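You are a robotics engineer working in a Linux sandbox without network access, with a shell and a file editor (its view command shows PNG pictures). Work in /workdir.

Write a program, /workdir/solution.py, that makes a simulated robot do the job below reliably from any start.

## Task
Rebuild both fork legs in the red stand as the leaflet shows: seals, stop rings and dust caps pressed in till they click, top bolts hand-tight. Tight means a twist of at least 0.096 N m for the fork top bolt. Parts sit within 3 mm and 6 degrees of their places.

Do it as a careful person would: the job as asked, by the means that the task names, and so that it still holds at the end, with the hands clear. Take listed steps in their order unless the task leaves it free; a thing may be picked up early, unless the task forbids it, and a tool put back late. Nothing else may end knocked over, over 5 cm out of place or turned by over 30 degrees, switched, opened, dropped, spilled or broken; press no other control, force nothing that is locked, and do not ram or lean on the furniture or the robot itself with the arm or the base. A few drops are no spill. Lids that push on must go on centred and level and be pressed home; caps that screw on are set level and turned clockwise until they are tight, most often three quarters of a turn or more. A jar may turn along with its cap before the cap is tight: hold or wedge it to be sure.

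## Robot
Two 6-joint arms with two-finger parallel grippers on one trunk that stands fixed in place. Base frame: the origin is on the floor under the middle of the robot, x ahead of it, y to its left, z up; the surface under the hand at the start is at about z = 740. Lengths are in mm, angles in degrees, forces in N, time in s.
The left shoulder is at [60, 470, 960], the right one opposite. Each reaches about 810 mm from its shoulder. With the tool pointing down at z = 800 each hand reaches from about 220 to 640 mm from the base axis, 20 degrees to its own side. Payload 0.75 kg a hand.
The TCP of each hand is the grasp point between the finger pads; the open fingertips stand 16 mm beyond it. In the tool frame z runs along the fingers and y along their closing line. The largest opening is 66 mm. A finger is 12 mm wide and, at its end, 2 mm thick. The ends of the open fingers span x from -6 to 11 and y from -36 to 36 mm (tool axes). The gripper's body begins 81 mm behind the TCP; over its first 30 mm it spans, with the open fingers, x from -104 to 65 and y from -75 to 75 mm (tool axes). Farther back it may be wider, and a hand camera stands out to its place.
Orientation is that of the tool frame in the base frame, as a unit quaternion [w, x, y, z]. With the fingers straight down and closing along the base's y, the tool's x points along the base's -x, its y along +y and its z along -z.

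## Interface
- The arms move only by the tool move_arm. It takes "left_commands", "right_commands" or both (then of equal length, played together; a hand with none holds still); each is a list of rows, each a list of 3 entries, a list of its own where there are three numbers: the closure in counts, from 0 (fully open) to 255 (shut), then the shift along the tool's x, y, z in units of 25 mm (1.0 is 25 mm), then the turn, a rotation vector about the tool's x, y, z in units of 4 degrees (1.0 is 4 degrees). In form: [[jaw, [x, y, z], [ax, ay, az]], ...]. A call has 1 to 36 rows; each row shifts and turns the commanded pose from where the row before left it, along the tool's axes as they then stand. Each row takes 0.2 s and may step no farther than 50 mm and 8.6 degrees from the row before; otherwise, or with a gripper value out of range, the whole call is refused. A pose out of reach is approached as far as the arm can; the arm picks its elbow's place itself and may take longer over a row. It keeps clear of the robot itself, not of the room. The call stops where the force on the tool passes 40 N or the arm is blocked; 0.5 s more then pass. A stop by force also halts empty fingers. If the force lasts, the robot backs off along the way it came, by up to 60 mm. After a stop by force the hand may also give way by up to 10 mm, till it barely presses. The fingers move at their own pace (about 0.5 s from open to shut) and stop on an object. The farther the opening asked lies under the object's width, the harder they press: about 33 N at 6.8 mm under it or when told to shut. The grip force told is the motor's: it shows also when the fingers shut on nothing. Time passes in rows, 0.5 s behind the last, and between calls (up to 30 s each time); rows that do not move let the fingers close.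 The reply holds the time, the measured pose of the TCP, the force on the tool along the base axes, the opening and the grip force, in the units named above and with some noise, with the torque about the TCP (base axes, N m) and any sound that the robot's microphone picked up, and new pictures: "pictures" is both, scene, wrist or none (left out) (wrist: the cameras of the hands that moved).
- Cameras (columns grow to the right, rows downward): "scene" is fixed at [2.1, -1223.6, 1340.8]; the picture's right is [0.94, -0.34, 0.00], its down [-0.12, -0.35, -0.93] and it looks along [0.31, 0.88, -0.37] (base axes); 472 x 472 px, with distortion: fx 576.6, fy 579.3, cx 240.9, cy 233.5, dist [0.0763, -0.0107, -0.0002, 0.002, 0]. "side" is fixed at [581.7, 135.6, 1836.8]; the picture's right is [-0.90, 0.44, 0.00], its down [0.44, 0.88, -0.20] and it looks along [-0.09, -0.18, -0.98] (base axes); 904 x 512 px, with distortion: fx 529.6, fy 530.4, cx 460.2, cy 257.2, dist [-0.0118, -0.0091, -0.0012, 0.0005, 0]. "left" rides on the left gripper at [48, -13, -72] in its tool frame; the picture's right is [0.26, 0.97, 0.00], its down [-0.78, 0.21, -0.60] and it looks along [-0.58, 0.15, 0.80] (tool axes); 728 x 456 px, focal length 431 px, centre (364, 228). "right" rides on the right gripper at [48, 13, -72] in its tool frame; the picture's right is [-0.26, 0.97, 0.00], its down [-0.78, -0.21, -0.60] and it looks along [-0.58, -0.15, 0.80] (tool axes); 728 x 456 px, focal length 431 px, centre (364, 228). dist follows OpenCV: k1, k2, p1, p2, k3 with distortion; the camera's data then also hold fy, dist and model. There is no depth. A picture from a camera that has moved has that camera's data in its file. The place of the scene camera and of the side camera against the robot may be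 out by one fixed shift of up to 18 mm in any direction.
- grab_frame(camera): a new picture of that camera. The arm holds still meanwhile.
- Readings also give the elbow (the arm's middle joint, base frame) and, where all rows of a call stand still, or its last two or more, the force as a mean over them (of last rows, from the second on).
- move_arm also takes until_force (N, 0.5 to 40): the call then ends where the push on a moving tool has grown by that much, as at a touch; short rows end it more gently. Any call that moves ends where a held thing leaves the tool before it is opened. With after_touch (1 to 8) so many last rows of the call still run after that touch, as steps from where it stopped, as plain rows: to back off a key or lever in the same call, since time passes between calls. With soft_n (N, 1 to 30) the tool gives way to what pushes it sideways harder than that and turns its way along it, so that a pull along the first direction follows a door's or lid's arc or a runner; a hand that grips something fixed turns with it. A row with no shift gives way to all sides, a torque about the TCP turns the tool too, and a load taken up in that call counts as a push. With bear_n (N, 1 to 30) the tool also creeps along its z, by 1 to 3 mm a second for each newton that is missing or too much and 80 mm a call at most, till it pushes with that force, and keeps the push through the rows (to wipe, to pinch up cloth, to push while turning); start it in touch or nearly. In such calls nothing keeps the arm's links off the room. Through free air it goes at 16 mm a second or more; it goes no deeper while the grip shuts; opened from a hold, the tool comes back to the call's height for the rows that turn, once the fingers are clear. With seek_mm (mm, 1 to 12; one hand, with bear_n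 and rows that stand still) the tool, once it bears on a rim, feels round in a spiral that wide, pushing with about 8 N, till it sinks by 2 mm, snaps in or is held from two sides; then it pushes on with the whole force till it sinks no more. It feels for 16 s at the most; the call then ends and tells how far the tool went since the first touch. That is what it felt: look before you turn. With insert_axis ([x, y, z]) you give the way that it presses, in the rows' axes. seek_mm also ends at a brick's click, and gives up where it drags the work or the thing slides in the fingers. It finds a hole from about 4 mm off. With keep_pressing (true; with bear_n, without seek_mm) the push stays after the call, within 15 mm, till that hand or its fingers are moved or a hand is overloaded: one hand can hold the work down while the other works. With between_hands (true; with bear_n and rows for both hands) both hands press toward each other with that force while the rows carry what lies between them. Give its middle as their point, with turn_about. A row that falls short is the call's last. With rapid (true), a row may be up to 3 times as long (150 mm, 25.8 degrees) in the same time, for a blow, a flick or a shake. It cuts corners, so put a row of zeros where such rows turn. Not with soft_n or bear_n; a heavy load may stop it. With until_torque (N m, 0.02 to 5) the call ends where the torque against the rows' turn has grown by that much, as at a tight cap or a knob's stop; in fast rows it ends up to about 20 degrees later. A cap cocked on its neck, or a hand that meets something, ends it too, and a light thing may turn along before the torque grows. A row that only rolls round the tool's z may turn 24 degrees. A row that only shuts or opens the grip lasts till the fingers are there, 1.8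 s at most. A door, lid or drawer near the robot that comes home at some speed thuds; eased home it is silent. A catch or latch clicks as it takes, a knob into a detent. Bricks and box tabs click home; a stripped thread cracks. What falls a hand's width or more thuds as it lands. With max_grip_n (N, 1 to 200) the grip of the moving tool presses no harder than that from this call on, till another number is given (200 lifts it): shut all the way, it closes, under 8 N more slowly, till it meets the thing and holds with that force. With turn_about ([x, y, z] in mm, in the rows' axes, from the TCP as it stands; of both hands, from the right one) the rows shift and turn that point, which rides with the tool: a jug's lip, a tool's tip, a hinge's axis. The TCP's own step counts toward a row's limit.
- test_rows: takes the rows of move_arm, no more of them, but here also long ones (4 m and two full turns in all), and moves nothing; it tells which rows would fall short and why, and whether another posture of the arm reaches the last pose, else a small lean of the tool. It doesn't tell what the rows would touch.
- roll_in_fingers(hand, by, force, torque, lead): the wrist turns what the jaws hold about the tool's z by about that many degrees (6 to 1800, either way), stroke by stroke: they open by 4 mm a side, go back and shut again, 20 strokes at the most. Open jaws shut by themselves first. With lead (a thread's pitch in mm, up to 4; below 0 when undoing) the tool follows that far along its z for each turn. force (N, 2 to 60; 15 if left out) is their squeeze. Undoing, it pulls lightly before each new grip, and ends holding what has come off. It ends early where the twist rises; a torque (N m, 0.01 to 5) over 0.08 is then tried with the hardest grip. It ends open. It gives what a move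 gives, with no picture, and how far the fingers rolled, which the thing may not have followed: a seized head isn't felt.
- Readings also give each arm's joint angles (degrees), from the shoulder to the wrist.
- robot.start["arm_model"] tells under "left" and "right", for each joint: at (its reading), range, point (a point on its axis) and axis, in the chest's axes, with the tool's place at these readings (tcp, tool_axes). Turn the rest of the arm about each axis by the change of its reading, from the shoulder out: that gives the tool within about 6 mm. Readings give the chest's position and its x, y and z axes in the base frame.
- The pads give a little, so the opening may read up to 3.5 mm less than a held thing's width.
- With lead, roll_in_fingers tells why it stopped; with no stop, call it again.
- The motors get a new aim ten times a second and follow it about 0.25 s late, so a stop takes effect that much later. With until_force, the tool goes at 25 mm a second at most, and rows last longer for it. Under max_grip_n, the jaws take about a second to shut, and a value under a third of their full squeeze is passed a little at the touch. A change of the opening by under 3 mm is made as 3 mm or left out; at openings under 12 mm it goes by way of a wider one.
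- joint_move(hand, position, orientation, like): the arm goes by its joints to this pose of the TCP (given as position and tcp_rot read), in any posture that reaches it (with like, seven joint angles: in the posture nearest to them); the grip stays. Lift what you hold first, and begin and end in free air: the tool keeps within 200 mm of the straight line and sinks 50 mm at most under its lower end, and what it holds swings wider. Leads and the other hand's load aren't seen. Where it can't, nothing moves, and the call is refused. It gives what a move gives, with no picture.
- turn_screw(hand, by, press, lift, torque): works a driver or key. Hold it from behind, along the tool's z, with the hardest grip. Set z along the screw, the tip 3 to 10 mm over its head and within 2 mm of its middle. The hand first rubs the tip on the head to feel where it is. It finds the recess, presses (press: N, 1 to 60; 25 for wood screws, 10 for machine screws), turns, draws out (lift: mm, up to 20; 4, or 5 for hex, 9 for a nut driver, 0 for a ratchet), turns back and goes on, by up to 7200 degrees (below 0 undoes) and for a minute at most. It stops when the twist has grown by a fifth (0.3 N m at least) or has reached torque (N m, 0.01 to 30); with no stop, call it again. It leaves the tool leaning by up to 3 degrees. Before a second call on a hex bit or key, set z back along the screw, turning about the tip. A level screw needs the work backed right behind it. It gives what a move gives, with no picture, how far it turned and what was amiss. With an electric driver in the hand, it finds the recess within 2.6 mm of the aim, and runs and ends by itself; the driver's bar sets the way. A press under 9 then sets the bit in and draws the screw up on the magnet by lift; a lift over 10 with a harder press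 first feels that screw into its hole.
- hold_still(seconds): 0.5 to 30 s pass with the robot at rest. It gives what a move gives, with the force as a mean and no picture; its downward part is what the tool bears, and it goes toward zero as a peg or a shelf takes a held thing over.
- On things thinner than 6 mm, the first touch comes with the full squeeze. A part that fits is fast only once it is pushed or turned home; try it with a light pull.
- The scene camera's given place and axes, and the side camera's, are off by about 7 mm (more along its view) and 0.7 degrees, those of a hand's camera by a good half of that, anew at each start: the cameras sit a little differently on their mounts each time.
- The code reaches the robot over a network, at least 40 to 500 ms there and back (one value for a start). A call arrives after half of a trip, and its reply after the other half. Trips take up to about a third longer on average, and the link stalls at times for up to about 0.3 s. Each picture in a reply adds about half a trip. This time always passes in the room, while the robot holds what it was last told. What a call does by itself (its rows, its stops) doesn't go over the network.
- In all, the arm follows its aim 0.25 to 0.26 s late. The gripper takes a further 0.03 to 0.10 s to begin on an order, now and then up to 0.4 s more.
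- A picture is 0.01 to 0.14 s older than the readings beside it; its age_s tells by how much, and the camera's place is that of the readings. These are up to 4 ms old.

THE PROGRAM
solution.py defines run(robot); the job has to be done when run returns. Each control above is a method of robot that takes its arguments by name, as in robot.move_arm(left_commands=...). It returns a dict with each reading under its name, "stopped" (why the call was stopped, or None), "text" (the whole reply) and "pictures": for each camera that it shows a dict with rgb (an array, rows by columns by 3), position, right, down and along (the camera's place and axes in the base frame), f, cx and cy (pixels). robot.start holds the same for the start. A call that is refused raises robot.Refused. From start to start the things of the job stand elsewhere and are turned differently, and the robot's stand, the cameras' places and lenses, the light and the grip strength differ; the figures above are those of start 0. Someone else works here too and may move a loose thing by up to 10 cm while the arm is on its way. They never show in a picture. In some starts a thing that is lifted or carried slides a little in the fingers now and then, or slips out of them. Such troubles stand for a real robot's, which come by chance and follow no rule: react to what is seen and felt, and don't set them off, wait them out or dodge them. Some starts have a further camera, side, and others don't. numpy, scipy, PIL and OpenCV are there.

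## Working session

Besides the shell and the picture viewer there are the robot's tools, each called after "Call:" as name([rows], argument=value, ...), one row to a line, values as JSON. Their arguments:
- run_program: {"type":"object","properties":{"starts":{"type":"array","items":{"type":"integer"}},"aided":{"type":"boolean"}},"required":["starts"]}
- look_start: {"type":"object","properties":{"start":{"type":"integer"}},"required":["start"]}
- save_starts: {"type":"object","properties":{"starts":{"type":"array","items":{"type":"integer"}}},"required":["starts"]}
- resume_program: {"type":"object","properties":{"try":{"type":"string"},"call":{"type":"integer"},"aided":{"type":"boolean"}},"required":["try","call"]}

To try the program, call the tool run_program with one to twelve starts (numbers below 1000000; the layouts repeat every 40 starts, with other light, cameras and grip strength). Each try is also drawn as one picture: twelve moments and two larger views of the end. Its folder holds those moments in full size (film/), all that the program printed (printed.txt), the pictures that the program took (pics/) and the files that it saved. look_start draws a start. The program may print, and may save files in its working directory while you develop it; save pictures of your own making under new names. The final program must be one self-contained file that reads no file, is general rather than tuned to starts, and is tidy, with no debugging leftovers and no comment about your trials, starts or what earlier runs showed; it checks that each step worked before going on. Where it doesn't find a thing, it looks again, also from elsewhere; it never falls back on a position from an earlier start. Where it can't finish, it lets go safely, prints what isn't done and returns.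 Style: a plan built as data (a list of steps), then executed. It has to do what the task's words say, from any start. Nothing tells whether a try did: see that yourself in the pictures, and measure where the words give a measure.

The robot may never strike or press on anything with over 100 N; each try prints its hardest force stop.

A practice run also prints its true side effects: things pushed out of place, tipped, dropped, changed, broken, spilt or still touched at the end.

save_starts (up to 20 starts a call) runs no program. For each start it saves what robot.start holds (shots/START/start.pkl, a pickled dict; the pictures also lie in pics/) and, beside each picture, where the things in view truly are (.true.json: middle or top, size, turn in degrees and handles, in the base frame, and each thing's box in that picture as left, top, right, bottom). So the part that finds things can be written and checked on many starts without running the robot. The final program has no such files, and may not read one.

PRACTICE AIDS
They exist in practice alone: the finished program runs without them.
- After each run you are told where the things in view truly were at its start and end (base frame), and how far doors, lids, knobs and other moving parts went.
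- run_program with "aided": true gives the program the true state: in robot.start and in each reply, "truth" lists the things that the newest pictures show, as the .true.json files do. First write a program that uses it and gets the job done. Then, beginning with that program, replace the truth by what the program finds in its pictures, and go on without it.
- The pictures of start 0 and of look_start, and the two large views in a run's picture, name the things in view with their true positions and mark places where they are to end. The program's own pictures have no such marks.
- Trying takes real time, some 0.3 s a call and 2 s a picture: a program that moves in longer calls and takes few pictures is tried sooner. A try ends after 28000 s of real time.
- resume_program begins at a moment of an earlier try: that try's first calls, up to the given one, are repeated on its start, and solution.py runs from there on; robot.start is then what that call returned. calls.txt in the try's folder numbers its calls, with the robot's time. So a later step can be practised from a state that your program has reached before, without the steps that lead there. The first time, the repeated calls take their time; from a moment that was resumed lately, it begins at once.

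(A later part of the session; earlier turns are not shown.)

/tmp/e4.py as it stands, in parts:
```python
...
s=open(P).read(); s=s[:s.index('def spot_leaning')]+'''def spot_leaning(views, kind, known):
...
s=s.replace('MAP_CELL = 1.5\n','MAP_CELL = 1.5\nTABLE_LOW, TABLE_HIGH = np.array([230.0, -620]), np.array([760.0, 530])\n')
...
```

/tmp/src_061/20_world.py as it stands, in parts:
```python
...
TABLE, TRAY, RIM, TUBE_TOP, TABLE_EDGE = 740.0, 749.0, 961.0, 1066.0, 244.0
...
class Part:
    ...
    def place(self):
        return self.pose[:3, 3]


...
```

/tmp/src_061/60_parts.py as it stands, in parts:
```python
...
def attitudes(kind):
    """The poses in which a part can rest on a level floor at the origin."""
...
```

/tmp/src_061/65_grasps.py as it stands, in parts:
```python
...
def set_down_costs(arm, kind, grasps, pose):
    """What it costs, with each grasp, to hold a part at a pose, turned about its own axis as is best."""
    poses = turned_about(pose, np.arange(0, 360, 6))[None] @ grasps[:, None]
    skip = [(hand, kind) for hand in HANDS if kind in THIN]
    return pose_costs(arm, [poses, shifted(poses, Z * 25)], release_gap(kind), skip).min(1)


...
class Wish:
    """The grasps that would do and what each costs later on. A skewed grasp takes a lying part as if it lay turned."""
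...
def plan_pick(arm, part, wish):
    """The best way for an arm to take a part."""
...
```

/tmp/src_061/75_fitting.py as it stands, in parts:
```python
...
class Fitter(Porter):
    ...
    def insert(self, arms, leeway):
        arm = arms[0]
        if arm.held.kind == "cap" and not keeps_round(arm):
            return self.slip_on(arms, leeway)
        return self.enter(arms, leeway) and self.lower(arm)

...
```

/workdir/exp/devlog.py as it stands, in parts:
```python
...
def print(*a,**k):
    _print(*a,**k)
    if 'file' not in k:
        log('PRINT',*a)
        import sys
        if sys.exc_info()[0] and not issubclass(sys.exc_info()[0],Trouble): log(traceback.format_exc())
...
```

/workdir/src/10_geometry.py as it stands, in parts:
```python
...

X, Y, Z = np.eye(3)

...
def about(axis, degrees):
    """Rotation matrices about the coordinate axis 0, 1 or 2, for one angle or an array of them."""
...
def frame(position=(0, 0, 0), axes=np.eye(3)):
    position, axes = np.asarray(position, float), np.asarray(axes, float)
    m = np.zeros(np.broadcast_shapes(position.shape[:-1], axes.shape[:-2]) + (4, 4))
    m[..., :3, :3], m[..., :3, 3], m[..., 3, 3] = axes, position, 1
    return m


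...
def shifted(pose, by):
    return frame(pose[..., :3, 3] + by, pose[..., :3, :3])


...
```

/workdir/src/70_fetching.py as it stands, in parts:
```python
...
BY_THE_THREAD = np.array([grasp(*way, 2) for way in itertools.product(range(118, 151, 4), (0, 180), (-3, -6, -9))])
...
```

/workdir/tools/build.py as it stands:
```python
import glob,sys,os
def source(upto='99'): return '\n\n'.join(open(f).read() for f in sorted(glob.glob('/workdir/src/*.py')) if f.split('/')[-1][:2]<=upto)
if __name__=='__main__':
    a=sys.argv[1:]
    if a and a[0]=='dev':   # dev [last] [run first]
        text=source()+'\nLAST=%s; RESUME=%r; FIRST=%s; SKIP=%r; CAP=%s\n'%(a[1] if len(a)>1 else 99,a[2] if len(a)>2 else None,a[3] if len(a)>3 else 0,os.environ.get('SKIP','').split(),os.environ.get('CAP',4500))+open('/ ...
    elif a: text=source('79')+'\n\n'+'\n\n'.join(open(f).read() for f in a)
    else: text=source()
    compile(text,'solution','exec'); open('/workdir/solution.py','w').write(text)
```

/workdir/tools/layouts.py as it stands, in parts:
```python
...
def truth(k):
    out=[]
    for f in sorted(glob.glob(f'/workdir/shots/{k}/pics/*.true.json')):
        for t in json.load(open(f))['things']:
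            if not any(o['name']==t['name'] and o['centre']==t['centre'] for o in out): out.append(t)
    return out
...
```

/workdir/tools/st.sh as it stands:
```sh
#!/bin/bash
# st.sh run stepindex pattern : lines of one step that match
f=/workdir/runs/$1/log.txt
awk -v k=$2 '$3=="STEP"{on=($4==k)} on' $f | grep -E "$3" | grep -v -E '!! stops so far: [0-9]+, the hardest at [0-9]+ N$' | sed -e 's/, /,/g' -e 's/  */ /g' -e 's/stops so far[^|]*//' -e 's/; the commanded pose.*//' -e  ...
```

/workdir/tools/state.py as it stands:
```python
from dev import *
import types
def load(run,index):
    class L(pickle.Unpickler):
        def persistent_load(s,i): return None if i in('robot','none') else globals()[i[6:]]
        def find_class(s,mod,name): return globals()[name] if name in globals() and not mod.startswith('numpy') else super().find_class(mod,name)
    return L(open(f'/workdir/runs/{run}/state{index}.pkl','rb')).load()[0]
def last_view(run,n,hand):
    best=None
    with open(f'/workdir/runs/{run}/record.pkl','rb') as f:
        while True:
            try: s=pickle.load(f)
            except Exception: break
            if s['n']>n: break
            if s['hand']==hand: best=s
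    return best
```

```bash
cd /workdir && sed -i 's/^X, Y, Z = np.eye(3)/Y, Z = np.eye(3)[1:]/' src/10_geometry.py && echo "X=np.eye(3)[0]" >> tools/dev.py; cat tools/dryrun.py | head -70; python3 - <<'E'
import sys; sys.path.insert(0,'/workdir/tools')
from layouts import *
print([t for t in truth(3) if 'bolt' in t['name']])
E
```

```text
"""logic and reach test without vision or physics"""
exec(open('/workdir/tools/fakebot.py').read())
import collections,traceback
KIND={'spring spacer':'spacer','fork oil seal':'seal','fork dust cap':'cap','fork top bolt':'bolt'}
def parts_of(k):
    d=kit(k); P=[Part(kind,holder_pose(kind,h)) for h in HANDS for kind in HOLDERS]+[Part('driver',frame(DRIVER_HOME))]
    for t in truth(k):
        if t['name'] in KIND:
            c=np.array(t['centre'])-d; R=np.eye(3)
            if t['tilt']>50: R=about(2,t['yaw']+(-90 if k==3 else 90))@about(1,t['tilt'])
            elif t['tilt']>1: R=about(1,-t['tilt']) if c[0]<400 else about(1,t['tilt'])
            P.append(Part(KIND[t['name']],frame(c,R)))
    rng=np.random.default_rng(k)
    for kind in ('cap','bolt','seal','spacer'):
        while sum(p.kind==kind for p in P)<2:
            c=np.array([rng.uniform(320,480),rng.uniform(-460,-110),0]); c[2]=floor_at(c[:2])-SHAPES[kind].bottom
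            r=Room(); r.parts=P
            if r.distance(c[None]+Z*25+circle(30))[0:].min()>16 and not any(taken(c+e,P) for e in circle(32)) and abs(abs(c[1])-385)>32: P.append(Part(kind,frame(c)))
    return P
class Dry(FakeBot):
    def move_arm(s,**kw):
        r=super().move_arm(**kw)
        for h in HANDS:
            if s.jaw[h]==255: r[h+'_finger_gap']=s.width[h]
        if s.snap: r['text']='heard: snap'; s.snap=False
        return r
def dry(k,verbose=False):
    d=kit(k); bot=Dry(k); bot.width={h:25.3 for h in HANDS}; bot.snap=False; m=Mechanic(bot); t0=time.time(); g=globals(); notes=[]
    for h in HANDS: m.calibrations[h]=Calibration(m.arms[h],d+[4,0,0])
    m.room.put_robot(-d); m.room.parts=parts_of(k)
    g['anchor']=lambda *a,**k:True; g['fit_together']=lambda v,kn,s,p,*a:p; g['refit']=lambda v,kind,p,*a,**k:(Part(kind,p),.55)
    View.__init__=lambda s,arm,p:s.__dict__.update(arm=arm,camera=arm.pose@arm.mount)
    m.find_in_hand=lambda *a:True; m.search=lambda *a:None; View.shows=lambda s,p,*a:np.ones(len(p),bool); m.find_cap=lambda *a:True
    grip=m.grip
    def grip2(arm,part): bot.width[arm.hand]=HANDLING[part.kind].width-1; grip(arm,part)
    m.grip=grip2
    def push(s,point,forces): bot.snap=len(forces)>1
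    Arm.push=push
    def inspect(arm,part):
        leg=LEG[arm.hand]; kind=part.kind
        if kind=='tube': m.room.columns[arm.hand,'tube']=(leg,13,TUBE_TOP)
        m.views_of(arm,leg+Z*mouth_of(arm.hand,'cap' if kind=='tube' else kind)[0].top,35 if kind in OUT_IN_THE_OPEN else 65)
        if kind in('seal',) and not m.tamp(arm,Part(kind,frame(leg+Z*(mouth_of(arm.hand,kind)[0].top+3),about(0,20)))): notes.append('untamped '+arm.hand[0]+kind)
        if kind=='cap': m.cap_height[arm.hand]=965; m.room.columns[arm.hand,'cap']=(leg,20,CAP_TOP)
        if kind=='bolt': m.room.columns[arm.hand,'tube']=(leg,13,TUBE_TOP+19)
        m.fitted.add((arm.hand,kind)); return True
    m.inspect=inspect; relay=m.make_handy
    def relay2(arm,part,*a):
        r=relay(arm,part,*a)
        if r is not part: notes.append('relay %s to %s'%(part.kind,r.place.round().tolist()))
        return r
    m.make_handy=relay2; plan=m.plan_strokes; state={}
    def plan2(arm):
        r=plan(arm); bot.width={arm.hand:18.3,arm.other.hand:25.3}; state['z']=1069.; notes.append('strokes %s tilt %.0f roll %s %d..%d'%(arm.hand[0],angle_between(r[1][:3,2],-Z),r[1][2,0]>0,r[2],r[3])); return r
    m.plan_strokes=plan2
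    def mb(arm,b): state['z']=max(state['z']-.4,1067.5); return frame(LEG[arm.hand]+Z*state['z'],b[:3,:3])
    m.measure_bolt=mb; watch=m.watch
    def watch2(arm,t):
        r=watch(arm,t)
        if len(r)<2: notes.append('unwatched '+arm.hand[0]+'-'+arm.held.kind)
        return r
    m.watch=watch2; move=bot.move_arm; worst=[99,None]
    for step in make_plan(m):
        t=bot.t; c=time.time()
        try:
            for a in step.actions: a(m,step.leg,step.kind)
        except Trouble as e:
            notes.append('%s-%s: %s'%(step.leg[0],step.kind,e))
            if verbose: traceback.print_exc()
            for a in m.arms.values(): a.held=None; a.claims=[]
[{'name': 'fork top bolt', 'centre': [633.0, -24.0, 753.0], 'size': [26.0, 26.0, 25.0], 'yaw': 93.0, 'tilt': 108, 'foot_top_z': [737.0, 769.0]}]
```

```bash
cd /workdir && cat > tools/far7.py <<'E'
from state import *
m=load('061_start203',8)
part=[p for p in m.room.parts if p.kind=='bolt' and p.place[0]>600][0]
porter=m.arms['right']; rng=np.random.default_rng(0); G=BY_THE_THREAD; C=np.zeros(len(G))
rest=shifted(attitudes('bolt')[3],[350,70,TRAY]); sd=set_down_costs(porter,'bolt',G,rest); print(np.isfinite(sd).sum(),len(G))
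b0=porter.base.copy()
for i in range(10):
    porter.base=b0+rng.normal(0,2,3)*[1,1,.5]-[2,0,0]
    part.pose=frame(np.array([633,-24,753.])+rng.normal(0,.8,3),about(2,3+rng.normal(0,2))@about(1,rng.uniform(103,109))@about(2,rng.uniform(0,60)))
    print(porter.base.round(),part.place.round(),['%d: %.0f/%.0f'%(s,plan_pick(porter,part,Wish(G,C,s)).cost,plan_pick(porter,part,Wish(G,sd,s)).cost) for s in (10,15,20,25,30,35,40)],flush=True)
E
cd tools && OMP_NUM_THREADS=1 timeout 250 python3 far7.py
```

```text
34 54
[  63. -473.  959.] [633. -24. 753.] ['10: 52/52', '15: 54/54', '20: 39/39', '25: 64/64', '30: 51/51', '35: 80/inf', '40: 85/85']
[  60. -474.  958.] [631. -24. 752.] ['10: inf/inf', '15: 60/61', '20: 61/61', '25: 64/64', '30: 72/72', '35: inf/inf', '40: inf/inf']
[  63. -471.  958.] [634. -25. 753.] ['10: 34/35', '15: 34/34', '20: 37/37', '25: 46/46', '30: inf/inf', '35: 79/79', '40: 88/inf']
[  61. -474.  958.] [632. -24. 753.] ['10: 58/59', '15: 59/59', '20: 39/39', '25: 64/64', '30: 72/72', '35: inf/inf', '40: inf/inf']
[  61. -473.  959.] [634. -25. 754.] ['10: 51/51', '15: 36/36', '20: 36/36', '25: inf/inf', '30: inf/inf', '35: inf/inf', '40: inf/inf']
[  62. -470.  960.] [634. -23. 753.] ['10: 59/60', '15: 59/60', '20: 44/44', '25: 46/46', '30: 50/50', '35: inf/inf', '40: 83/inf']
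[  60. -472.  958.] [634. -25. 752.] ['10: inf/inf', '15: 57/58', '20: 45/45', '25: 67/67', '30: inf/inf', '35: inf/inf', '40: inf/inf']
[  62. -472.  958.] [634. -23. 754.] ['10: inf/inf', '15: inf/inf', '20: 43/43', '25: 45/45', '30: 70/70', '35: 80/80', '40: 85/inf']
[  65. -474.  960.] [632. -25. 754.] ['10: 34/36', '15: 36/36', '20: 40/40', '25: 42/42', '30: 74/74', '35: 73/77', '40: 85/inf']
[  61. -474.  957.] [632. -23. 753.] ['10: inf/inf', '15: 59/59', '20: 40/40', '25: 45/45', '30: inf/inf', '35: 77/inf', '40: inf/inf']
```

```bash
cd /workdir && cp -r src /tmp/src_062 && CAP=5200 python3 tools/build.py dev && python3 -c "
import importlib.util as u; s=u.spec_from_file_location('s','solution.py'); import sys; m=u.module_from_spec(s); sys.modules['s']=m; import os; os.chdir('/tmp'); s.loader.exec_module(m) if False else None; print('ok')"; cd /tmp && timeout 60 python3 -c "exec(open('/workdir/solution.py').read()); print('loads')"
```

```text
ok
loads
```

Call:
run_program(starts=[243,245,247,249,256,257,261,262,263,264,269,277])

```text
start 243: the program ran to its end; ended at 3813 s after 1292 calls; force stops 1, the hardest at 50 N; side effects: none; picture: runs/062_start243/film.png
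truly, at the start (base frame, mm): backing washer middle [327.0, 135.0, 764.0], turned -90.0 degrees; chrome fork tube middle [564.0, 225.0, 768.0], turned 0.0 degrees; damper rod middle [394.0, 180.0, 761.0], turned 0.0 degrees; short fork spring middle [504.0, 200.0, 764.0], turned 0.0 degrees; spring spacer middle [466.0, 234.0, 762.0], turned 117.0 degrees; backing washer middle [327.0, -135.0, 764.0], turned -90.0 degrees; chrome fork tube middle [564.0, -225.0, 768.0], turned -180.0 degrees; damper rod middle [394.0, -180.0, 761.0], turned 180.0 degrees; short fork spring middle [504.0, -200.0, 764.0], turned 180.0 degrees; spring spacer middle [438.0, -262.0, 762.0], turned 146.0 degrees; fork oil seal middle [323.0, -90.0, 754.0], turned -45.0 degrees; wire stop ring middle [327.0, 270.0, 764.0], turned -90.0 degrees; fork dust cap middle [338.0, 65.0, 757.0], turned 22.0 degrees; fork top bolt middle [633.0, -24.0, 753.0], turned 93.0 degrees; fork oil seal middle [337.0, -177.0, 754.0], turned -84.0 degrees; wire stop ring middle [327.0, -270.0, 764.0], turned -90.0 degrees
truly, at the end (base frame, mm): backing washer middle [465.0, 60.0, 940.0], turned 123.0 degrees; chrome fork tube middle [465.0, 60.0, 936.0], turned 41.0 degrees; damper rod middle [465.0, 60.0, 856.0], turned 113.0 degrees; short fork spring middle [466.0, 61.0, 966.0], turned 114.0 degrees; spring spacer middle [464.0, -59.0, 1039.0], turned 76.0 degrees; backing washer middle [465.0, -60.0, 940.0], turned 178.0 degrees; chrome fork tube middle [465.0, -60.0, 936.0], turned 1.0 degrees; damper rod middle [465.0, -60.0, 856.0], turned -5.0 degrees; short fork spring middle [464.0, -59.0, 966.0], turned 19.0 degrees; spring spacer middle [465.0, 60.0, 1039.0], turned -85.0 degrees;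 fork oil seal middle [465.0, 60.0, 947.0], turned -81.0 degrees; wire stop ring middle [465.0, 60.0, 953.0], turned 122.0 degrees; fork dust cap middle [465.0, 60.0, 963.0], turned 26.0 degrees; fork top bolt middle [465.0, 60.0, 1068.0], turned 0.0 degrees; fork oil seal middle [465.0, -60.0, 947.0], turned -73.0 degrees; wire stop ring middle [465.0, -59.0, 953.0], turned 169.0 degrees
right leg, stop ring pressed till it clicks: the ring is no longer in the right hand
right leg, spacer onto the spring: the spacer is no longer in the right hand
right leg, spacer onto the spring: the spacer is not where it was
right leg, spacer onto the spring: the left arm was stopped in row 9 (left hand): the force on the tool passed its limit at 50 N (the readings are from after the stop); the commanded pose is now the measured one

start 245: the program ran to its end; ended at 3834 s after 1349 calls; force stops 0; side effects: none; picture: runs/062_start245/film.png
truly, at the start (base frame, mm): backing washer middle [377.0, 185.0, 764.0], turned -90.0 degrees; chrome fork tube middle [614.0, 275.0, 768.0], turned 0.0 degrees; damper rod middle [444.0, 230.0, 761.0], turned 0.0 degrees; short fork spring middle [554.0, 250.0, 764.0], turned 0.0 degrees; spring spacer middle [557.0, 358.0, 762.0], turned 111.0 degrees; backing washer middle [377.0, -85.0, 764.0], turned -90.0 degrees; chrome fork tube middle [614.0, -175.0, 768.0], turned -180.0 degrees; damper rod middle [444.0, -130.0, 761.0], turned 180.0 degrees; short fork spring middle [554.0, -150.0, 764.0], turned 180.0 degrees; spring spacer middle [507.0, -295.0, 762.0], turned 124.0 degrees; fork oil seal middle [350.0, 241.0, 754.0], turned -174.0 degrees; wire stop ring middle [377.0, 320.0, 764.0], turned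 -90.0 degrees; fork dust cap middle [439.0, 399.0, 757.0], turned 158.0 degrees; fork top bolt middle [513.0, 245.0, 761.0], turned 88.0 degrees; fork oil seal middle [377.0, -155.0, 754.0], turned -90.0 degrees; wire stop ring middle [377.0, -220.0, 764.0], turned -90.0 degrees
truly, at the end (base frame, mm): backing washer middle [514.0, 108.0, 940.0], turned 161.0 degrees; chrome fork tube middle [514.0, 109.0, 936.0], turned 73.0 degrees; damper rod middle [514.0, 109.0, 856.0], turned 127.0 degrees; short fork spring middle [515.0, 109.0, 966.0], turned 134.0 degrees; spring spacer middle [515.0, 108.0, 1039.0], turned 111.0 degrees; chrome fork tube middle [514.0, -11.0, 936.0], turned -6.0 degrees; damper rod middle [514.0, -11.0, 856.0], turned 25.0 degrees; short fork spring middle [513.0, -11.0, 966.0], turned 41.0 degrees; spring spacer middle [514.0, -11.0, 1039.0], turned 40.0 degrees; fork oil seal middle [514.0, 108.0, 947.0], turned 53.0 degrees; wire stop ring middle [514.0, 109.0, 953.0], turned 160.0 degrees; fork dust cap middle [514.0, 108.0, 963.0], turned 91.0 degrees; fork top bolt middle [514.0, 109.0, 1068.0], turned 109.0 degrees; fork oil seal middle [514.0, -12.0, 947.0], turned 7.0 degrees; wire stop ring middle [514.0, -12.0, 953.0], turned -82.0 degrees; fork dust cap middle [514.0, -12.0, 964.0], turned 125.0 degrees
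left leg, dust cap over the tube and pressed home: the cap is not where it was
right leg, stop ring pressed till it clicks: the ring does not click

start 247: the program ran to its end; ended at 3638 s after 1256 calls; force stops 0; side effects: none; picture: runs/062_start247/film.png
truly, at the start (base frame, mm): backing washer middle [327.0, 85.0, 764.0], turned -90.0 degrees; chrome fork tube middle [564.0, 175.0, 768.0], turned 0.0 degrees; damper rod middle [394.0, 130.0, 761.0], turned 0.0 degrees; short fork spring middle [504.0, 150.0, 764.0], turned 0.0 degrees; spring spacer middle [518.0, 287.0, 762.0], turned -2.0 degrees; backing washer middle [327.0, -185.0, 764.0], turned -90.0 degrees; chrome fork tube middle [564.0, -275.0, 768.0], turned -180.0 degrees; damper rod middle [394.0, -230.0, 761.0], turned 180.0 degrees; short fork spring middle [504.0, -250.0, 764.0], turned 180.0 degrees; spring spacer middle [346.0, -369.0, 762.0], turned 148.0 degrees; fork oil seal middle [455.0, 246.0, 754.0], turned -28.0 degrees; wire stop ring middle [327.0, 220.0, 764.0], turned -90.0 degrees; fork dust cap middle [281.0, 148.0, 754.0], turned 1.0 degrees; fork top bolt middle [279.0, 15.0, 752.0], turned 170.0 degrees; fork oil seal middle [340.0, -223.0, 754.0], turned 69.0 degrees; wire stop ring middle [327.0, -320.0, 764.0], turned -90.0 degrees
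truly, at the end (base frame, mm): backing washer middle [465.0, 11.0, 940.0], turned -13.0 degrees; chrome fork tube middle [465.0, 10.0, 936.0], turned 81.0 degrees; damper rod middle [465.0, 11.0, 856.0], turned 133.0 degrees; short fork spring middle [466.0, 12.0, 966.0], turned 134.0 degrees; spring spacer middle [465.0, 11.0, 1039.0], turned -3.0 degrees; backing washer middle [465.0, -109.0, 940.0], turned -92.0 degrees; chrome fork tube middle [465.0, -110.0, 936.0], turned -96.0 degrees; short fork spring middle [466.0, -110.0, 966.0], turned -5.0 degrees; spring spacer middle [466.0, -109.0, 1039.0], turned -162.0 degrees; fork oil seal middle [465.0, 11.0, 947.0], turned 6.0 degrees; wire stop ring middle [465.0, 11.0, 953.0], turned 136.0 degrees; fork dust cap middle [465.0, 11.0, 964.0], turned 118.0 degrees; fork top bolt middle [465.0, 10.0, 1068.0], turned -133.0 degrees; fork oil seal middle [465.0, -109.0, 947.0], turned 112.0 degrees; wire stop ring middle [465.0, -109.0, 953.0], turned -89.0 degrees; fork dust cap middle [465.0, -109.0, 965.0], turned -16.0 degrees
right leg, dust cap over the tube and pressed home: the cap is no longer in the right hand

start 249: the program ran to its end; ended at 3201 s after 1215 calls; force stops 0; side effects: none; picture: runs/062_start249/film.png
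truly, at the start (base frame, mm): backing washer middle [327.0, 85.0, 764.0], turned -90.0 degrees; chrome fork tube middle [564.0, 175.0, 768.0], turned 0.0 degrees; damper rod middle [394.0, 130.0, 761.0], turned 0.0 degrees; short fork spring middle [504.0, 150.0, 764.0], turned 0.0 degrees; spring spacer middle [521.0, 255.0, 762.0], turned 38.0 degrees; backing washer middle [327.0, -185.0, 764.0], turned -90.0 degrees; chrome fork tube middle [564.0, -275.0, 768.0], turned -180.0 degrees; damper rod middle [394.0, -230.0, 761.0], turned 180.0 degrees; short fork spring middle [504.0, -250.0, 764.0], turned 180.0 degrees; spring spacer middle [444.0, -418.0, 762.0], turned -143.0 degrees; fork oil seal middle [303.0, 35.0, 754.0], turned 49.0 degrees; wire stop ring middle [327.0, 220.0, 764.0], turned -90.0 degrees; fork dust cap middle [447.0, 239.0, 757.0], turned -21.0 degrees; fork top bolt middle [491.0, 304.0, 761.0], turned -80.0 degrees; fork oil seal middle [440.0, -249.0, 754.0], turned -167.0 degrees; wire stop ring middle [327.0, -320.0, 764.0], turned -90.0 degrees
truly, at the end (base frame, mm): backing washer middle [466.0, 10.0, 940.0], turned -6.0 degrees; chrome fork tube middle [466.0, 10.0, 936.0], turned 110.0 degrees; damper rod middle [466.0, 10.0, 856.0], turned 154.0 degrees; short fork spring middle [465.0, 10.0, 966.0], turned 135.0 degrees; backing washer middle [466.0, -110.0, 940.0], turned -90.0 degrees; chrome fork tube middle [466.0, -110.0, 936.0], turned -41.0 degrees; damper rod middle [466.0, -110.0, 856.0], turned 7.0 degrees; short fork spring middle [465.0, -111.0, 966.0], turned 3.0 degrees; spring spacer middle [466.0, -111.0, 1039.0], turned -49.0 degrees; fork oil seal middle [466.0, 10.0, 947.0], turned 97.0 degrees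; wire stop ring middle [466.0, 10.0, 953.0], turned 146.0 degrees; fork dust cap middle [466.0, 10.0, 964.0], turned 34.0 degrees; fork top bolt middle [466.0, 10.0, 1068.0], turned -157.0 degrees; fork oil seal middle [466.0, -110.0, 947.0], turned -173.0 degrees; wire stop ring middle [465.0, -110.0, 953.0], turned -87.0 degrees; fork dust cap middle [466.0, -110.0, 964.0], turned 32.0 degrees

start 256: the program ran to its end; ended at 3531 s after 1351 calls; force stops 0; side effects: none; picture: runs/062_start256/film.png
truly, at the start (base frame, mm): backing washer middle [377.0, 85.0, 764.0], turned -90.0 degrees; chrome fork tube middle [614.0, 175.0, 768.0], turned 0.0 degrees; damper rod middle [444.0, 130.0, 761.0], turned 0.0 degrees; short fork spring middle [554.0, 150.0, 764.0], turned 0.0 degrees; spring spacer middle [319.0, 28.0, 750.0], turned 93.0 degrees; backing washer middle [377.0, -185.0, 764.0], turned -90.0 degrees; chrome fork tube middle [614.0, -275.0, 768.0], turned -180.0 degrees; damper rod middle [444.0, -230.0, 761.0], turned 180.0 degrees; short fork spring middle [554.0, -250.0, 764.0], turned -180.0 degrees; spring spacer middle [557.0, -372.0, 762.0], turned -13.0 degrees; fork oil seal middle [333.0, 85.0, 752.0], turned -125.0 degrees; wire stop ring middle [377.0, 220.0, 764.0], turned -90.0 degrees; fork dust cap middle [377.0, 285.0, 757.0], turned -90.0 degrees; fork top bolt middle [440.0, 259.0, 761.0], turned 139.0 degrees; fork oil seal middle [433.0, -507.0, 745.0], turned 7.0 degrees; wire stop ring middle [377.0, -320.0, 764.0], turned -90.0 degrees
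truly, at the end (base frame, mm): backing washer middle [515.0, 10.0, 940.0], turned 10.0 degrees; chrome fork tube middle [515.0, 10.0, 936.0], turned 152.0 degrees; damper rod middle [515.0, 10.0, 856.0], turned 129.0 degrees; short fork spring middle [515.0, 10.0, 966.0], turned 133.0 degrees; backing washer middle [514.0, -110.0, 940.0], turned -167.0 degrees; chrome fork tube middle [514.0, -110.0, 936.0], turned -31.0 degrees; damper rod middle [514.0, -110.0, 856.0], turned 19.0 degrees; short fork spring middle [515.0, -111.0, 966.0], turned 13.0 degrees; spring spacer middle [515.0, -111.0, 1039.0], turned -8.0 degrees; fork oil seal middle [515.0, 10.0, 947.0], turned 10.0 degrees; wire stop ring middle [515.0, 10.0, 953.0], turned -162.0 degrees; fork dust cap middle [515.0, 10.0, 963.0], turned -33.0 degrees; fork top bolt middle [515.0, 10.0, 1068.0], turned 72.0 degrees; fork oil seal middle [515.0, -110.0, 947.0], turned -126.0 degrees; wire stop ring middle [514.0, -110.0, 953.0], turned -92.0 degrees; fork dust cap middle [515.0, -110.0, 964.0], turned -109.0 degrees
left leg, dust cap over the tube and pressed home: the cap has not gone into its place

start 257: the program ran to its end; ended at 3809 s after 1356 calls; force stops 0; side effects: none; picture: runs/062_start257/film.png
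truly, at the start (base frame, mm): backing washer middle [327.0, 85.0, 764.0], turned -90.0 degrees; chrome fork tube middle [564.0, 175.0, 768.0], turned 0.0 degrees; damper rod middle [394.0, 130.0, 761.0], turned 0.0 degrees; short fork spring middle [504.0, 150.0, 764.0], turned 0.0 degrees; spring spacer middle [300.0, 31.0, 762.0], turned 108.0 degrees; backing washer middle [327.0, -185.0, 764.0], turned -90.0 degrees; chrome fork tube middle [564.0, -275.0, 768.0], turned -180.0 degrees; damper rod middle [394.0, -230.0, 761.0], turned 180.0 degrees; short fork spring middle [504.0, -250.0, 764.0], turned 180.0 degrees; spring spacer middle [276.0, -356.0, 753.0], turned -176.0 degrees; fork oil seal middle [454.0, 255.0, 754.0], turned 103.0 degrees; wire stop ring middle [327.0, 220.0, 764.0], turned -90.0 degrees; fork dust cap middle [285.0, 297.0, 756.0], turned 40.0 degrees; fork top bolt middle [442.0, 310.0, 761.0], turned -90.0 degrees; fork oil seal middle [458.0, -314.0, 754.0], turned 100.0 degrees; wire stop ring middle [327.0, -320.0, 764.0], turned -90.0 degrees
truly, at the end (base frame, mm): backing washer middle [465.0, 11.0, 940.0], turned -7.0 degrees; chrome fork tube middle [466.0, 11.0, 936.0], turned 128.0 degrees; damper rod middle [465.0, 11.0, 856.0], turned 147.0 degrees; short fork spring middle [467.0, 12.0, 966.0], turned 128.0 degrees; spring spacer middle [466.0, 11.0, 1039.0], turned 163.0 degrees; backing washer middle [466.0, -109.0, 940.0], turned -90.0 degrees; chrome fork tube middle [466.0, -109.0, 936.0], turned -64.0 degrees; damper rod middle [466.0, -109.0, 856.0], turned 5.0 degrees; short fork spring middle [465.0, -108.0, 966.0], turned 1.0 degrees; spring spacer middle [465.0, -108.0, 1039.0], turned 86.0 degrees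; fork oil seal middle [466.0, 11.0, 947.0], turned 102.0 degrees; wire stop ring middle [466.0, 11.0, 953.0], turned 148.0 degrees; fork dust cap middle [466.0, 11.0, 964.0], turned -160.0 degrees; fork top bolt middle [466.0, 11.0, 1068.0], turned -23.0 degrees; fork oil seal middle [466.0, -109.0, 947.0], turned 101.0 degrees; wire stop ring middle [465.0, -109.0, 953.0], turned -88.0 degrees
left leg, oil seal pressed till it clicks: the seal is no longer in the left hand
left leg, oil seal pressed till it clicks: the left arm was kept from its way
left leg, dust cap over the tube and pressed home: the cap is no longer in the left hand

start 261: the program ran to its end; ended at 4250 s after 1601 calls; force stops 0; side effects: none; picture: runs/062_start261/film.png
truly, at the start (base frame, mm): backing washer middle [377.0, 35.0, 764.0], turned -90.0 degrees; chrome fork tube middle [614.0, 125.0, 768.0], turned 0.0 degrees; damper rod middle [444.0, 80.0, 761.0], turned 0.0 degrees; short fork spring middle [554.0, 100.0, 764.0], turned 0.0 degrees; spring spacer middle [480.0, 121.0, 762.0], turned 140.0 degrees; backing washer middle [377.0, -235.0, 764.0], turned -90.0 degrees; chrome fork tube middle [614.0, -325.0, 768.0], turned -180.0 degrees; damper rod middle [444.0, -280.0, 761.0], turned 180.0 degrees; short fork spring middle [554.0, -300.0, 764.0], turned 180.0 degrees; spring spacer middle [491.0, -540.0, 753.0], turned 62.0 degrees; fork oil seal middle [466.0, 245.0, 754.0], turned -83.0 degrees; wire stop ring middle [377.0, 170.0, 764.0], turned -90.0 degrees; fork dust cap middle [329.0, 237.0, 754.0], turned -64.0 degrees; fork top bolt middle [546.0, 249.0, 761.0], turned 60.0 degrees; fork oil seal middle [332.0, -370.0, 752.0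], turned -166.0 degrees; wire stop ring middle [377.0, -370.0, 764.0], turned -90.0 degrees
truly, at the end (base frame, mm): backing washer middle [517.0, -40.0, 940.0], turned -31.0 degrees; chrome fork tube middle [517.0, -40.0, 936.0], turned 42.0 degrees; damper rod middle [517.0, -41.0, 856.0], turned 132.0 degrees; short fork spring middle [517.0, -40.0, 966.0], turned 137.0 degrees; spring spacer middle [517.0, -41.0, 1039.0], turned 74.0 degrees; chrome fork tube middle [516.0, -160.0, 936.0], turned -163.0 degrees; damper rod middle [516.0, -160.0, 856.0], turned -1.0 degrees; short fork spring middle [516.0, -162.0, 966.0], turned -3.0 degrees; spring spacer middle [516.0, -161.0, 1039.0], turned 85.0 degrees; fork oil seal middle [517.0, -40.0, 947.0], turned -9.0 degrees; wire stop ring middle [517.0, -40.0, 953.0], turned 159.0 degrees; fork dust cap middle [517.0, -40.0, 963.0], turned 58.0 degrees; fork top bolt middle [517.0, -40.0, 1068.0], turned -27.0 degrees; fork oil seal middle [516.0, -160.0, 947.0], turned 30.0 degrees; wire stop ring middle [515.0, -160.0, 953.0], turned -91.0 degrees; fork dust cap middle [516.0, -160.0, 964.0], turned -136.0 degrees
left leg, top bolt hand-tight: the left arm was stopped in row 9 (left hand): the held thing left the tool; the commanded pose is now the measured one

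start 262: the program ran to its end; ended at 3993 s after 1280 calls; force stops 35, the hardest at 40 N; side effects: none; picture: runs/062_start262/film.png
truly, at the start (base frame, mm): backing washer middle [477.0, 85.0, 764.0], turned -90.0 degrees; chrome fork tube middle [714.0, 175.0, 768.0], turned 0.0 degrees; damper rod middle [544.0, 130.0, 761.0], turned 0.0 degrees; short fork spring middle [654.0, 150.0, 764.0], turned 0.0 degrees; spring spacer middle [576.0, 248.0, 762.0], turned -78.0 degrees; backing washer middle [477.0, -185.0, 764.0], turned -90.0 degrees; chrome fork tube middle [714.0, -275.0, 768.0], turned -180.0 degrees; damper rod middle [544.0, -230.0, 761.0], turned 180.0 degrees; short fork spring middle [654.0, -250.0, 764.0], turned 180.0 degrees; spring spacer middle [425.0, -426.0, 753.0], turned -172.0 degrees; fork oil seal middle [479.0, -125.0, 754.0], turned -131.0 degrees; wire stop ring middle [477.0, 220.0, 764.0], turned -90.0 degrees; fork dust cap middle [487.0, 22.0, 757.0], turned 118.0 degrees; fork top bolt middle [627.0, 243.0, 761.0], turned 14.0 degrees; fork oil seal middle [599.0, -255.0, 754.0], turned 145.0 degrees; wire stop ring middle [477.0, -320.0, 764.0], turned -90.0 degrees
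truly, at the end (base frame, mm): backing washer middle [614.0, 10.0, 940.0], turned -113.0 degrees; chrome fork tube middle [712.0, 175.0, 768.0], turned 0.0 degrees; damper rod middle [543.0, 130.0, 761.0], turned 0.0 degrees; short fork spring middle [652.0, 151.0, 764.0], turned 1.0 degrees; spring spacer middle [575.0, 248.0, 762.0], turned -78.0 degrees; backing washer middle [613.0, -110.0, 940.0], turned -47.0 degrees; chrome fork tube middle [613.0, -111.0, 936.0], turned -7.0 degrees; damper rod middle [614.0, -111.0, 856.0], turned 31.0 degrees; short fork spring middle [613.0, -111.0, 966.0], turned 32.0 degrees; spring spacer middle [613.0, -110.0, 1039.0], turned -121.0 degrees; wire stop ring middle [614.0, 10.0, 953.0], turned -153.0 degrees; fork dust cap middle [486.0, 22.0, 757.0], turned 118.0 degrees; fork top bolt middle [626.0, 243.0, 761.0], turned 14.0 degrees; fork oil seal middle [613.0, -110.0, 947.0], turned -158.0 degrees; wire stop ring middle [613.0, -110.0, 953.0], turned -99.0 degrees; fork dust cap middle [613.0, -110.0, 964.0], turned -64.0 degrees
left leg, tube in, gold end down: the left arm was stopped in row 4 (left hand): the force on the tool passed its limit at 40 N (the readings are from after the stop); the commanded pose is now the measured one
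left leg, tube in, gold end down: the left arm was stopped in row 4 (left hand): the force on the tool passed its limit at 40 N (the readings are from after the stop); the commanded pose is now the measured one
left leg, tube in, gold end down: the left arm was stopped in row 5 (left hand): the force on the tool passed its limit at 40 N (the readings are from after the stop); the commanded pose is now the measured one
left leg, tube in, gold end down: the left arm was stopped in row 5 (left hand): the force on the tool passed its limit at 40 N (the readings are from after the stop); the commanded pose is now the measured one
left leg, tube in, gold end down: the tube sits in the hand so that it cannot be put in
left leg, tube in, gold end down: the left arm does not get on
left leg, tube in, gold end down: the left arm does not get on
left leg, tube in, gold end down: the tube sits in the hand so that it cannot be put in
left leg, tube in, gold end down: the tube sits in the hand so that it cannot be put in
not done: left leg, tube in, gold end down
not done: left leg, dust cap over the tube and pressed home
not done: left leg, damper into the tube, head up
not done: left leg, spring into the tube
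not done: left leg, spacer onto the spring
not done: left leg, top bolt hand-tight

start 263: the program ran to its end; ended at 3875 s after 1205 calls; force stops 0; side effects: none; picture: runs/062_start263/film.png
truly, at the start (base frame, mm): backing washer middle [327.0, 135.0, 764.0], turned -90.0 degrees; chrome fork tube middle [564.0, 225.0, 768.0], turned 0.0 degrees; damper rod middle [394.0, 180.0, 761.0], turned 0.0 degrees; short fork spring middle [504.0, 200.0, 764.0], turned 0.0 degrees; spring spacer middle [441.0, 290.0, 762.0], turned 177.0 degrees; backing washer middle [327.0, -135.0, 764.0], turned -90.0 degrees; chrome fork tube middle [564.0, -225.0, 768.0], turned -180.0 degrees; damper rod middle [394.0, -180.0, 761.0], turned 180.0 degrees; short fork spring middle [504.0, -200.0, 764.0], turned 180.0 degrees; spring spacer middle [455.0, -138.0, 762.0], turned 2.0 degrees; fork oil seal middle [351.0, 317.0, 754.0], turned 61.0 degrees; wire stop ring middle [327.0, 270.0, 764.0], turned -90.0 degrees; fork dust cap middle [429.0, 350.0, 757.0], turned -66.0 degrees; fork top bolt middle [516.0, 298.0, 761.0], turned 174.0 degrees; fork oil seal middle [377.0, -453.0, 745.0], turned -67.0 degrees; wire stop ring middle [327.0, -270.0, 764.0], turned -90.0 degrees
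truly, at the end (base frame, mm): backing washer middle [464.0, 60.0, 940.0], turned 128.0 degrees; chrome fork tube middle [463.0, 60.0, 936.0], turned -58.0 degrees; damper rod middle [463.0, 60.0, 856.0], turned 65.0 degrees; short fork spring middle [464.0, 60.0, 966.0], turned 118.0 degrees; spring spacer middle [463.0, 61.0, 1039.0], turned 176.0 degrees; backing washer middle [464.0, -60.0, 940.0], turned -178.0 degrees; chrome fork tube middle [464.0, -60.0, 936.0], turned -24.0 degrees; damper rod middle [463.0, -60.0, 856.0], turned 19.0 degrees; short fork spring middle [464.0, -60.0, 966.0], turned 16.0 degrees; spring spacer middle [464.0, -60.0, 1039.0], turned -47.0 degrees; fork oil seal middle [463.0, 60.0, 947.0], turned -83.0 degrees; fork dust cap middle [463.0, 60.0, 963.0], turned 149.0 degrees; fork top bolt middle [463.0, 60.0, 1068.0], turned -70.0 degrees; fork oil seal middle [464.0, -60.0, 947.0], turned -55.0 degrees; wire stop ring middle [463.0, -60.0, 953.0], turned -87.0 degrees; fork dust cap middle [464.0, -60.0, 964.0], turned -165.0 degrees
left leg, dust cap over the tube and pressed home: the cap is not where it was
left leg, dust cap over the tube and pressed home: the cap has not gone into its place
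right leg, oil seal pressed till it clicks: the left arm was kept from its way

start 264: the program ran to its end; ended at 3986 s after 1589 calls; force stops 0; side effects: none; picture: runs/062_start264/film.png
truly, at the start (base frame, mm): backing washer middle [377.0, 135.0, 764.0], turned -90.0 degrees; chrome fork tube middle [614.0, 225.0, 768.0], turned 0.0 degrees; damper rod middle [444.0, 180.0, 761.0], turned 0.0 degrees; short fork spring middle [554.0, 200.0, 764.0], turned 0.0 degrees; spring spacer middle [407.0, 73.0, 762.0], turned -116.0 degrees; backing washer middle [377.0, -135.0, 764.0], turned -90.0 degrees; chrome fork tube middle [614.0, -225.0, 768.0], turned -180.0 degrees; damper rod middle [444.0, -180.0, 761.0], turned 180.0 degrees; short fork spring middle [554.0, -200.0, 764.0], turned -180.0 degrees; spring spacer middle [507.0, -239.0, 762.0], turned -128.0 degrees; fork oil seal middle [399.0, -62.0, 754.0], turned -77.0 degrees; wire stop ring middle [377.0, 270.0, 764.0], turned -90.0 degrees; fork dust cap middle [353.0, 329.0, 757.0], turned 167.0 degrees; fork top bolt middle [548.0, 340.0, 761.0], turned -5.0 degrees; fork oil seal middle [337.0, -223.0, 754.0], turned -61.0 degrees; wire stop ring middle [377.0, -270.0, 764.0], turned -90.0 degrees
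truly, at the end (base frame, mm): backing washer middle [514.0, 57.0, 940.0], turned 169.0 degrees; chrome fork tube middle [514.0, 57.0, 936.0], turned 76.0 degrees; damper rod middle [514.0, 57.0, 856.0], turned 157.0 degrees; short fork spring middle [515.0, 57.0, 966.0], turned 111.0 degrees; spring spacer middle [514.0, 57.0, 1039.0], turned -125.0 degrees; backing washer middle [513.0, -59.0, 947.0], turned -169.0 degrees; chrome fork tube middle [613.0, -226.0, 768.0], turned 180.0 degrees; damper rod middle [443.0, -181.0, 761.0], turned 180.0 degrees; short fork spring middle [553.0, -201.0, 764.0], turned 180.0 degrees; spring spacer middle [506.0, -240.0, 762.0], turned -128.0 degrees; fork oil seal middle [514.0, 57.0, 947.0], turned 87.0 degrees; wire stop ring middle [514.0, 58.0, 953.0], turned 174.0 degrees; fork dust cap middle [514.0, 57.0, 964.0], turned -167.0 degrees; fork top bolt middle [514.0, 57.0, 1068.0], turned -133.0 degrees; fork oil seal middle [513.0, -63.0, 952.0], turned 164.0 degrees; wire stop ring middle [376.0, -271.0, 764.0], turned -90.0 degrees
right leg, oil seal pressed till it clicks: the seal does not click
right leg, oil seal pressed till it clicks: the seal does not click
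right leg, oil seal pressed till it clicks: the seal does not click
right leg, oil seal pressed till it clicks: the seal does not click
right leg, oil seal pressed till it clicks: the seal does not click
right leg, oil seal pressed till it clicks: the seal does not click
right leg, oil seal pressed till it clicks: the seal does not click
right leg, oil seal pressed till it clicks: the seal does not click
right leg, oil seal pressed till it clicks: the seal does not click
not done: right leg, oil seal pressed till it clicks
not done: right leg, stop ring pressed till it clicks
not done: right leg, tube in, gold end down
not done: right leg, dust cap over the tube and pressed home
not done: right leg, damper into the tube, head up
not done: right leg, spring into the tube
not done: right leg, spacer onto the spring
not done: right leg, top bolt hand-tight

start 269: the program ran to its end; ended at 4239 s after 1407 calls; force stops 3, the hardest at 40 N; side effects: none; picture: runs/062_start269/film.png
truly, at the start (base frame, mm): backing washer middle [427.0, 35.0, 764.0], turned -90.0 degrees; chrome fork tube middle [664.0, 125.0, 768.0], turned 0.0 degrees; damper rod middle [494.0, 80.0, 761.0], turned 0.0 degrees; short fork spring middle [604.0, 100.0, 764.0], turned 0.0 degrees; spring spacer middle [470.0, -25.0, 762.0], turned -87.0 degrees; backing washer middle [427.0, -235.0, 764.0], turned -90.0 degrees; chrome fork tube middle [664.0, -325.0, 768.0], turned -180.0 degrees; damper rod middle [494.0, -280.0, 761.0], turned 180.0 degrees; short fork spring middle [604.0, -300.0, 764.0], turned -180.0 degrees; spring spacer middle [563.0, -359.0, 762.0], turned 64.0 degrees; fork oil seal middle [551.0, 75.0, 754.0], turned -161.0 degrees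; wire stop ring middle [427.0, 170.0, 764.0], turned -90.0 degrees; fork dust cap middle [423.0, 248.0, 757.0], turned -54.0 degrees; fork top bolt middle [476.0, 175.0, 761.0], turned 86.0 degrees; fork oil seal middle [381.0, -323.0, 751.0], turned -28.0 degrees; wire stop ring middle [427.0, -370.0, 764.0], turned -90.0 degrees
truly, at the end (base frame, mm): backing washer middle [563.0, -40.0, 940.0], turned -158.0 degrees; chrome fork tube middle [563.0, -40.0, 936.0], turned 152.0 degrees; damper rod middle [563.0, -40.0, 856.0], turned 153.0 degrees; short fork spring middle [562.0, -41.0, 966.0], turned 160.0 degrees; spring spacer middle [563.0, -41.0, 1039.0], turned -102.0 degrees; backing washer middle [563.0, -160.0, 940.0], turned -171.0 degrees; chrome fork tube middle [563.0, -160.0, 936.0], turned -28.0 degrees; damper rod middle [563.0, -160.0, 856.0], turned 4.0 degrees; short fork spring middle [564.0, -161.0, 966.0], turned 3.0 degrees; spring spacer middle [564.0, -161.0, 1039.0], turned -9.0 degrees; fork oil seal middle [563.0, -40.0, 947.0], turned 161.0 degrees; wire stop ring middle [563.0, -40.0, 953.0], turned -113.0 degrees; fork dust cap middle [563.0, -40.0, 963.0], turned -146.0 degrees; fork top bolt middle [563.0, -40.0, 1068.0], turned 24.0 degrees; fork oil seal middle [563.0, -160.0, 947.0], turned 174.0 degrees; wire stop ring middle [563.0, -160.0, 953.0], turned -89.0 degrees
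left leg, dust cap over the tube and pressed home: the left arm was stopped in row 3 (left hand): the force on the tool passed its limit at 40 N (the readings are from after the stop); the commanded pose is now the measured one
left leg, dust cap over the tube and pressed home: the left arm was stopped in row 4 (left hand): the force on the tool passed its limit at 40 N (the readings are from after the stop); the commanded pose is now the measured one

start 277: the program ran to its end; ended at 3369 s after 1206 calls; force stops 0; side effects: none; picture: runs/062_start277/film.png
truly, at the start (base frame, mm): backing washer middle [327.0, 35.0, 764.0], turned -90.0 degrees; chrome fork tube middle [564.0, 125.0, 768.0], turned 0.0 degrees; damper rod middle [394.0, 80.0, 761.0], turned 0.0 degrees; short fork spring middle [504.0, 100.0, 764.0], turned 0.0 degrees; spring spacer middle [443.0, 257.0, 762.0], turned 96.0 degrees; backing washer middle [327.0, -235.0, 764.0], turned -90.0 degrees; chrome fork tube middle [564.0, -325.0, 768.0], turned -180.0 degrees; damper rod middle [394.0, -280.0, 761.0], turned 180.0 degrees; short fork spring middle [504.0, -300.0, 764.0], turned -180.0 degrees; spring spacer middle [583.0, -536.0, 753.0], turned -76.0 degrees; fork oil seal middle [302.0, -20.0, 754.0], turned -100.0 degrees; wire stop ring middle [327.0, 170.0, 764.0], turned -90.0 degrees; fork dust cap middle [327.0, 235.0, 757.0], turned -90.0 degrees; fork top bolt middle [447.0, 179.0, 761.0], turned 163.0 degrees; fork oil seal middle [391.0, -544.0, 745.0], turned -110.0 degrees; wire stop ring middle [327.0, -370.0, 764.0], turned -90.0 degrees
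truly, at the end (base frame, mm): backing washer middle [464.0, -39.0, 940.0], turned -18.0 degrees; chrome fork tube middle [464.0, -39.0, 936.0], turned 105.0 degrees; damper rod middle [464.0, -39.0, 856.0], turned 123.0 degrees; short fork spring middle [465.0, -39.0, 966.0], turned 130.0 degrees; spring spacer middle [464.0, -39.0, 1039.0], turned 129.0 degrees; backing washer middle [464.0, -159.0, 940.0], turned -91.0 degrees; chrome fork tube middle [464.0, -159.0, 936.0], turned -63.0 degrees; damper rod middle [464.0, -159.0, 856.0], turned 0.0 degrees; short fork spring middle [463.0, -160.0, 966.0], turned -19.0 degrees; spring spacer middle [463.0, -159.0, 1039.0], turned -53.0 degrees; fork oil seal middle [464.0, -39.0, 946.0], turned -59.0 degrees; wire stop ring middle [464.0, -39.0, 953.0], turned 141.0 degrees; fork dust cap middle [464.0, -39.0, 963.0], turned 150.0 degrees; fork top bolt middle [464.0, -39.0, 1068.0], turned 64.0 degrees; fork oil seal middle [464.0, -159.0, 947.0], turned -84.0 degrees; wire stop ring middle [464.0, -159.0, 953.0], turned -90.0 degrees
```

```bash
cd /workdir; W=190 tools/st.sh 062_start264 9 'enter|inspect|best_fit|refit|set_gap|dip|tamp|!!|gauge ->|trace|search|spot' | tail -32; echo; W=190 tools/st.sh 062_start264 10 'push|inspect|best_fit|refit|tamp|!!|PRINT|enter' | head -40
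```

```text
734  refit (v229) washer -> (washer@[328.2,-134.6,763.8]^[-0.2,-0.1] 0.87)
736  refit (v230) washer -> (washer@[328.1,-134.6,763.6]^[-0.3,-0] 0.86)
741  set_gap right 0.00 gap 35.7 force 12.7
747  < gauge -> True held [462.9,-61.2,987.2]^[-1.1,0.7] tip [462.9,-61.3,986.4]
749  < gauge -> True held [463.7,-59.4,970.3]^[0.5,0.8] tip [463.7,-59.4,969.5]
754  < gauge -> True held [465.1,-59.3,972.4]^[1.4,1.3] tip [465.1,-59.3,971.6]
754  > enter (right left) 0.00
755  dip 8.51 point [465.4,-58.6,962.6] gap 35.7/12.3 F [6,6,0] held [465.4,-58.6,963.4]^[1.9,1.6]
756  < gauge -> True held [465.5,-59,963.2]^[2.8,2.4] tip [465.4,-59.1,962.4]
756  < enter -> True
757  set_gap right 47 gap 46.4 force 0
758  > trace right
758  > inspect right washer@[465.5,-59,963.2]^[2.8,2.4]
760  refit (v240 v241) washer -> (washer@[464.4,-62.4,956.8]^[-17.4,-15.2,52.4] 0.42)
760  refit (v240 v241) washer -> (washer@[465.1,-56.5,949]^[1.3,-6.7,56.9] 0.62)
760  refit (v240 v241) washer -> (washer@[465.8,-58.4,951.4]^[14.5,-11.3,54.3] 0.61)
760  best_fit (v240 v241) washer -> (washer@[465.1,-56.5,949]^[1.3,-6.7,56.9] 0.62)
760  < inspect -> True

764  refit (v242) seal -> (seal@[285.3,-222.2,750.9]^[-23.9,-0.6,52.1] 0.70)
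766  refit (v243) seal -> (seal@[285.3,-222.1,750.3]^[-23.2,-0.3,52.4] 0.76)
768  refit (v244) seal -> (seal@[285.3,-222.5,751.1]^[-23.7,-0.2,52.2] 0.77)
785  > enter (right left) 0.00
788  < enter -> True
790  > inspect right seal@[465.7,-60.2,961.3]^[-4.4,-2.6]
792  refit (v254 v255) seal -> (seal@[466.1,-58.7,952.8]^[17.8,19,51.1] 0.64)
792  refit (v254 v255) seal -> (seal@[465.8,-61.1,956.9]^[18.5,20.4,50.2] 0.59)
792  refit (v254 v255) seal -> (seal@[463.9,-60.2,960.3]^[18,29,46] 0.56)
792  best_fit (v254 v255) seal -> (seal@[466.1,-58.7,952.8]^[17.8,19,51.1] 0.64)
792  > tamp right seal@[466.1,-58.7,952.8]^[17.8,19,51.1]
802  < tamp -> True
802  > inspect right seal@[466.1,-58.7,952.8]^[17.8,19,51.1]
804  refit (v257) seal -> (seal@[466.1,-59.7,957.6]^[18.9,-2.5,54] 0.61)
804  refit (v257) seal -> (seal@[465.4,-58.8,947.9]^[10.4,-2.4,56.3] 0.49)
804  refit (v257) seal -> (seal@[466.6,-59.6,953.9]^[14.7,19.8,51.7] 0.57)
804  best_fit (v257) seal -> (seal@[466.1,-59.7,957.6]^[18.9,-2.5,54] 0.61)
804  < inspect -> True
804  < inspect -> True
806  refit (v258) driver -> (driver@[337.1,-1.1,779.1]^[0.2,0.9] 0.92)
808  refit (v259) driver -> (driver@[336.7,-1.5,778.2]^[0.3,0.6] 0.91)
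810  refit (v260) driver -> (driver@[336.8,-1.5,778.5]^[0.1,0.6] 0.93)
829  > enter (right left) 0.00
833  push [9,9,8] z966.2 [3,3,2] z966.3
835  push [14,12,12] z965.2 [9,6,4] z965
836  < enter -> False
843  > enter (right left) 0.20
847  push [12,11,10] z964.5 [-1,-1,0] z964.5
849  push [8,8,10] z963.6 [-8,-5,-3] z964.2
850  < enter -> False
856  > enter (right left) 0.40
860  push [10,12,8] z964.1 [9,8,3] z964
862  push [10,11,11] z962.9 [-6,-4,-2] z963.4
863  < enter -> False
874  refit (v287) driver -> (driver@[336.7,-1,778.4]^[0.1,0.6] 0.94)
874  PRINT right leg,oil seal pressed till it clicks: the seal does not click
876  > inspect right seal@[465,-60,961]^[0,0]
878  refit (v288) seal -> (seal@[465.9,-59.2,960.5]^[5.3,10.5,56.1] 0.54)
878  refit (v288) seal -> (seal@[464.3,-61.3,958.1]^[27.4,0.3,50.3] 0.61)
878  refit (v288) seal -> (seal@[466.7,-59,958.2]^[10.2,5.2,56.1] 0.56)
```

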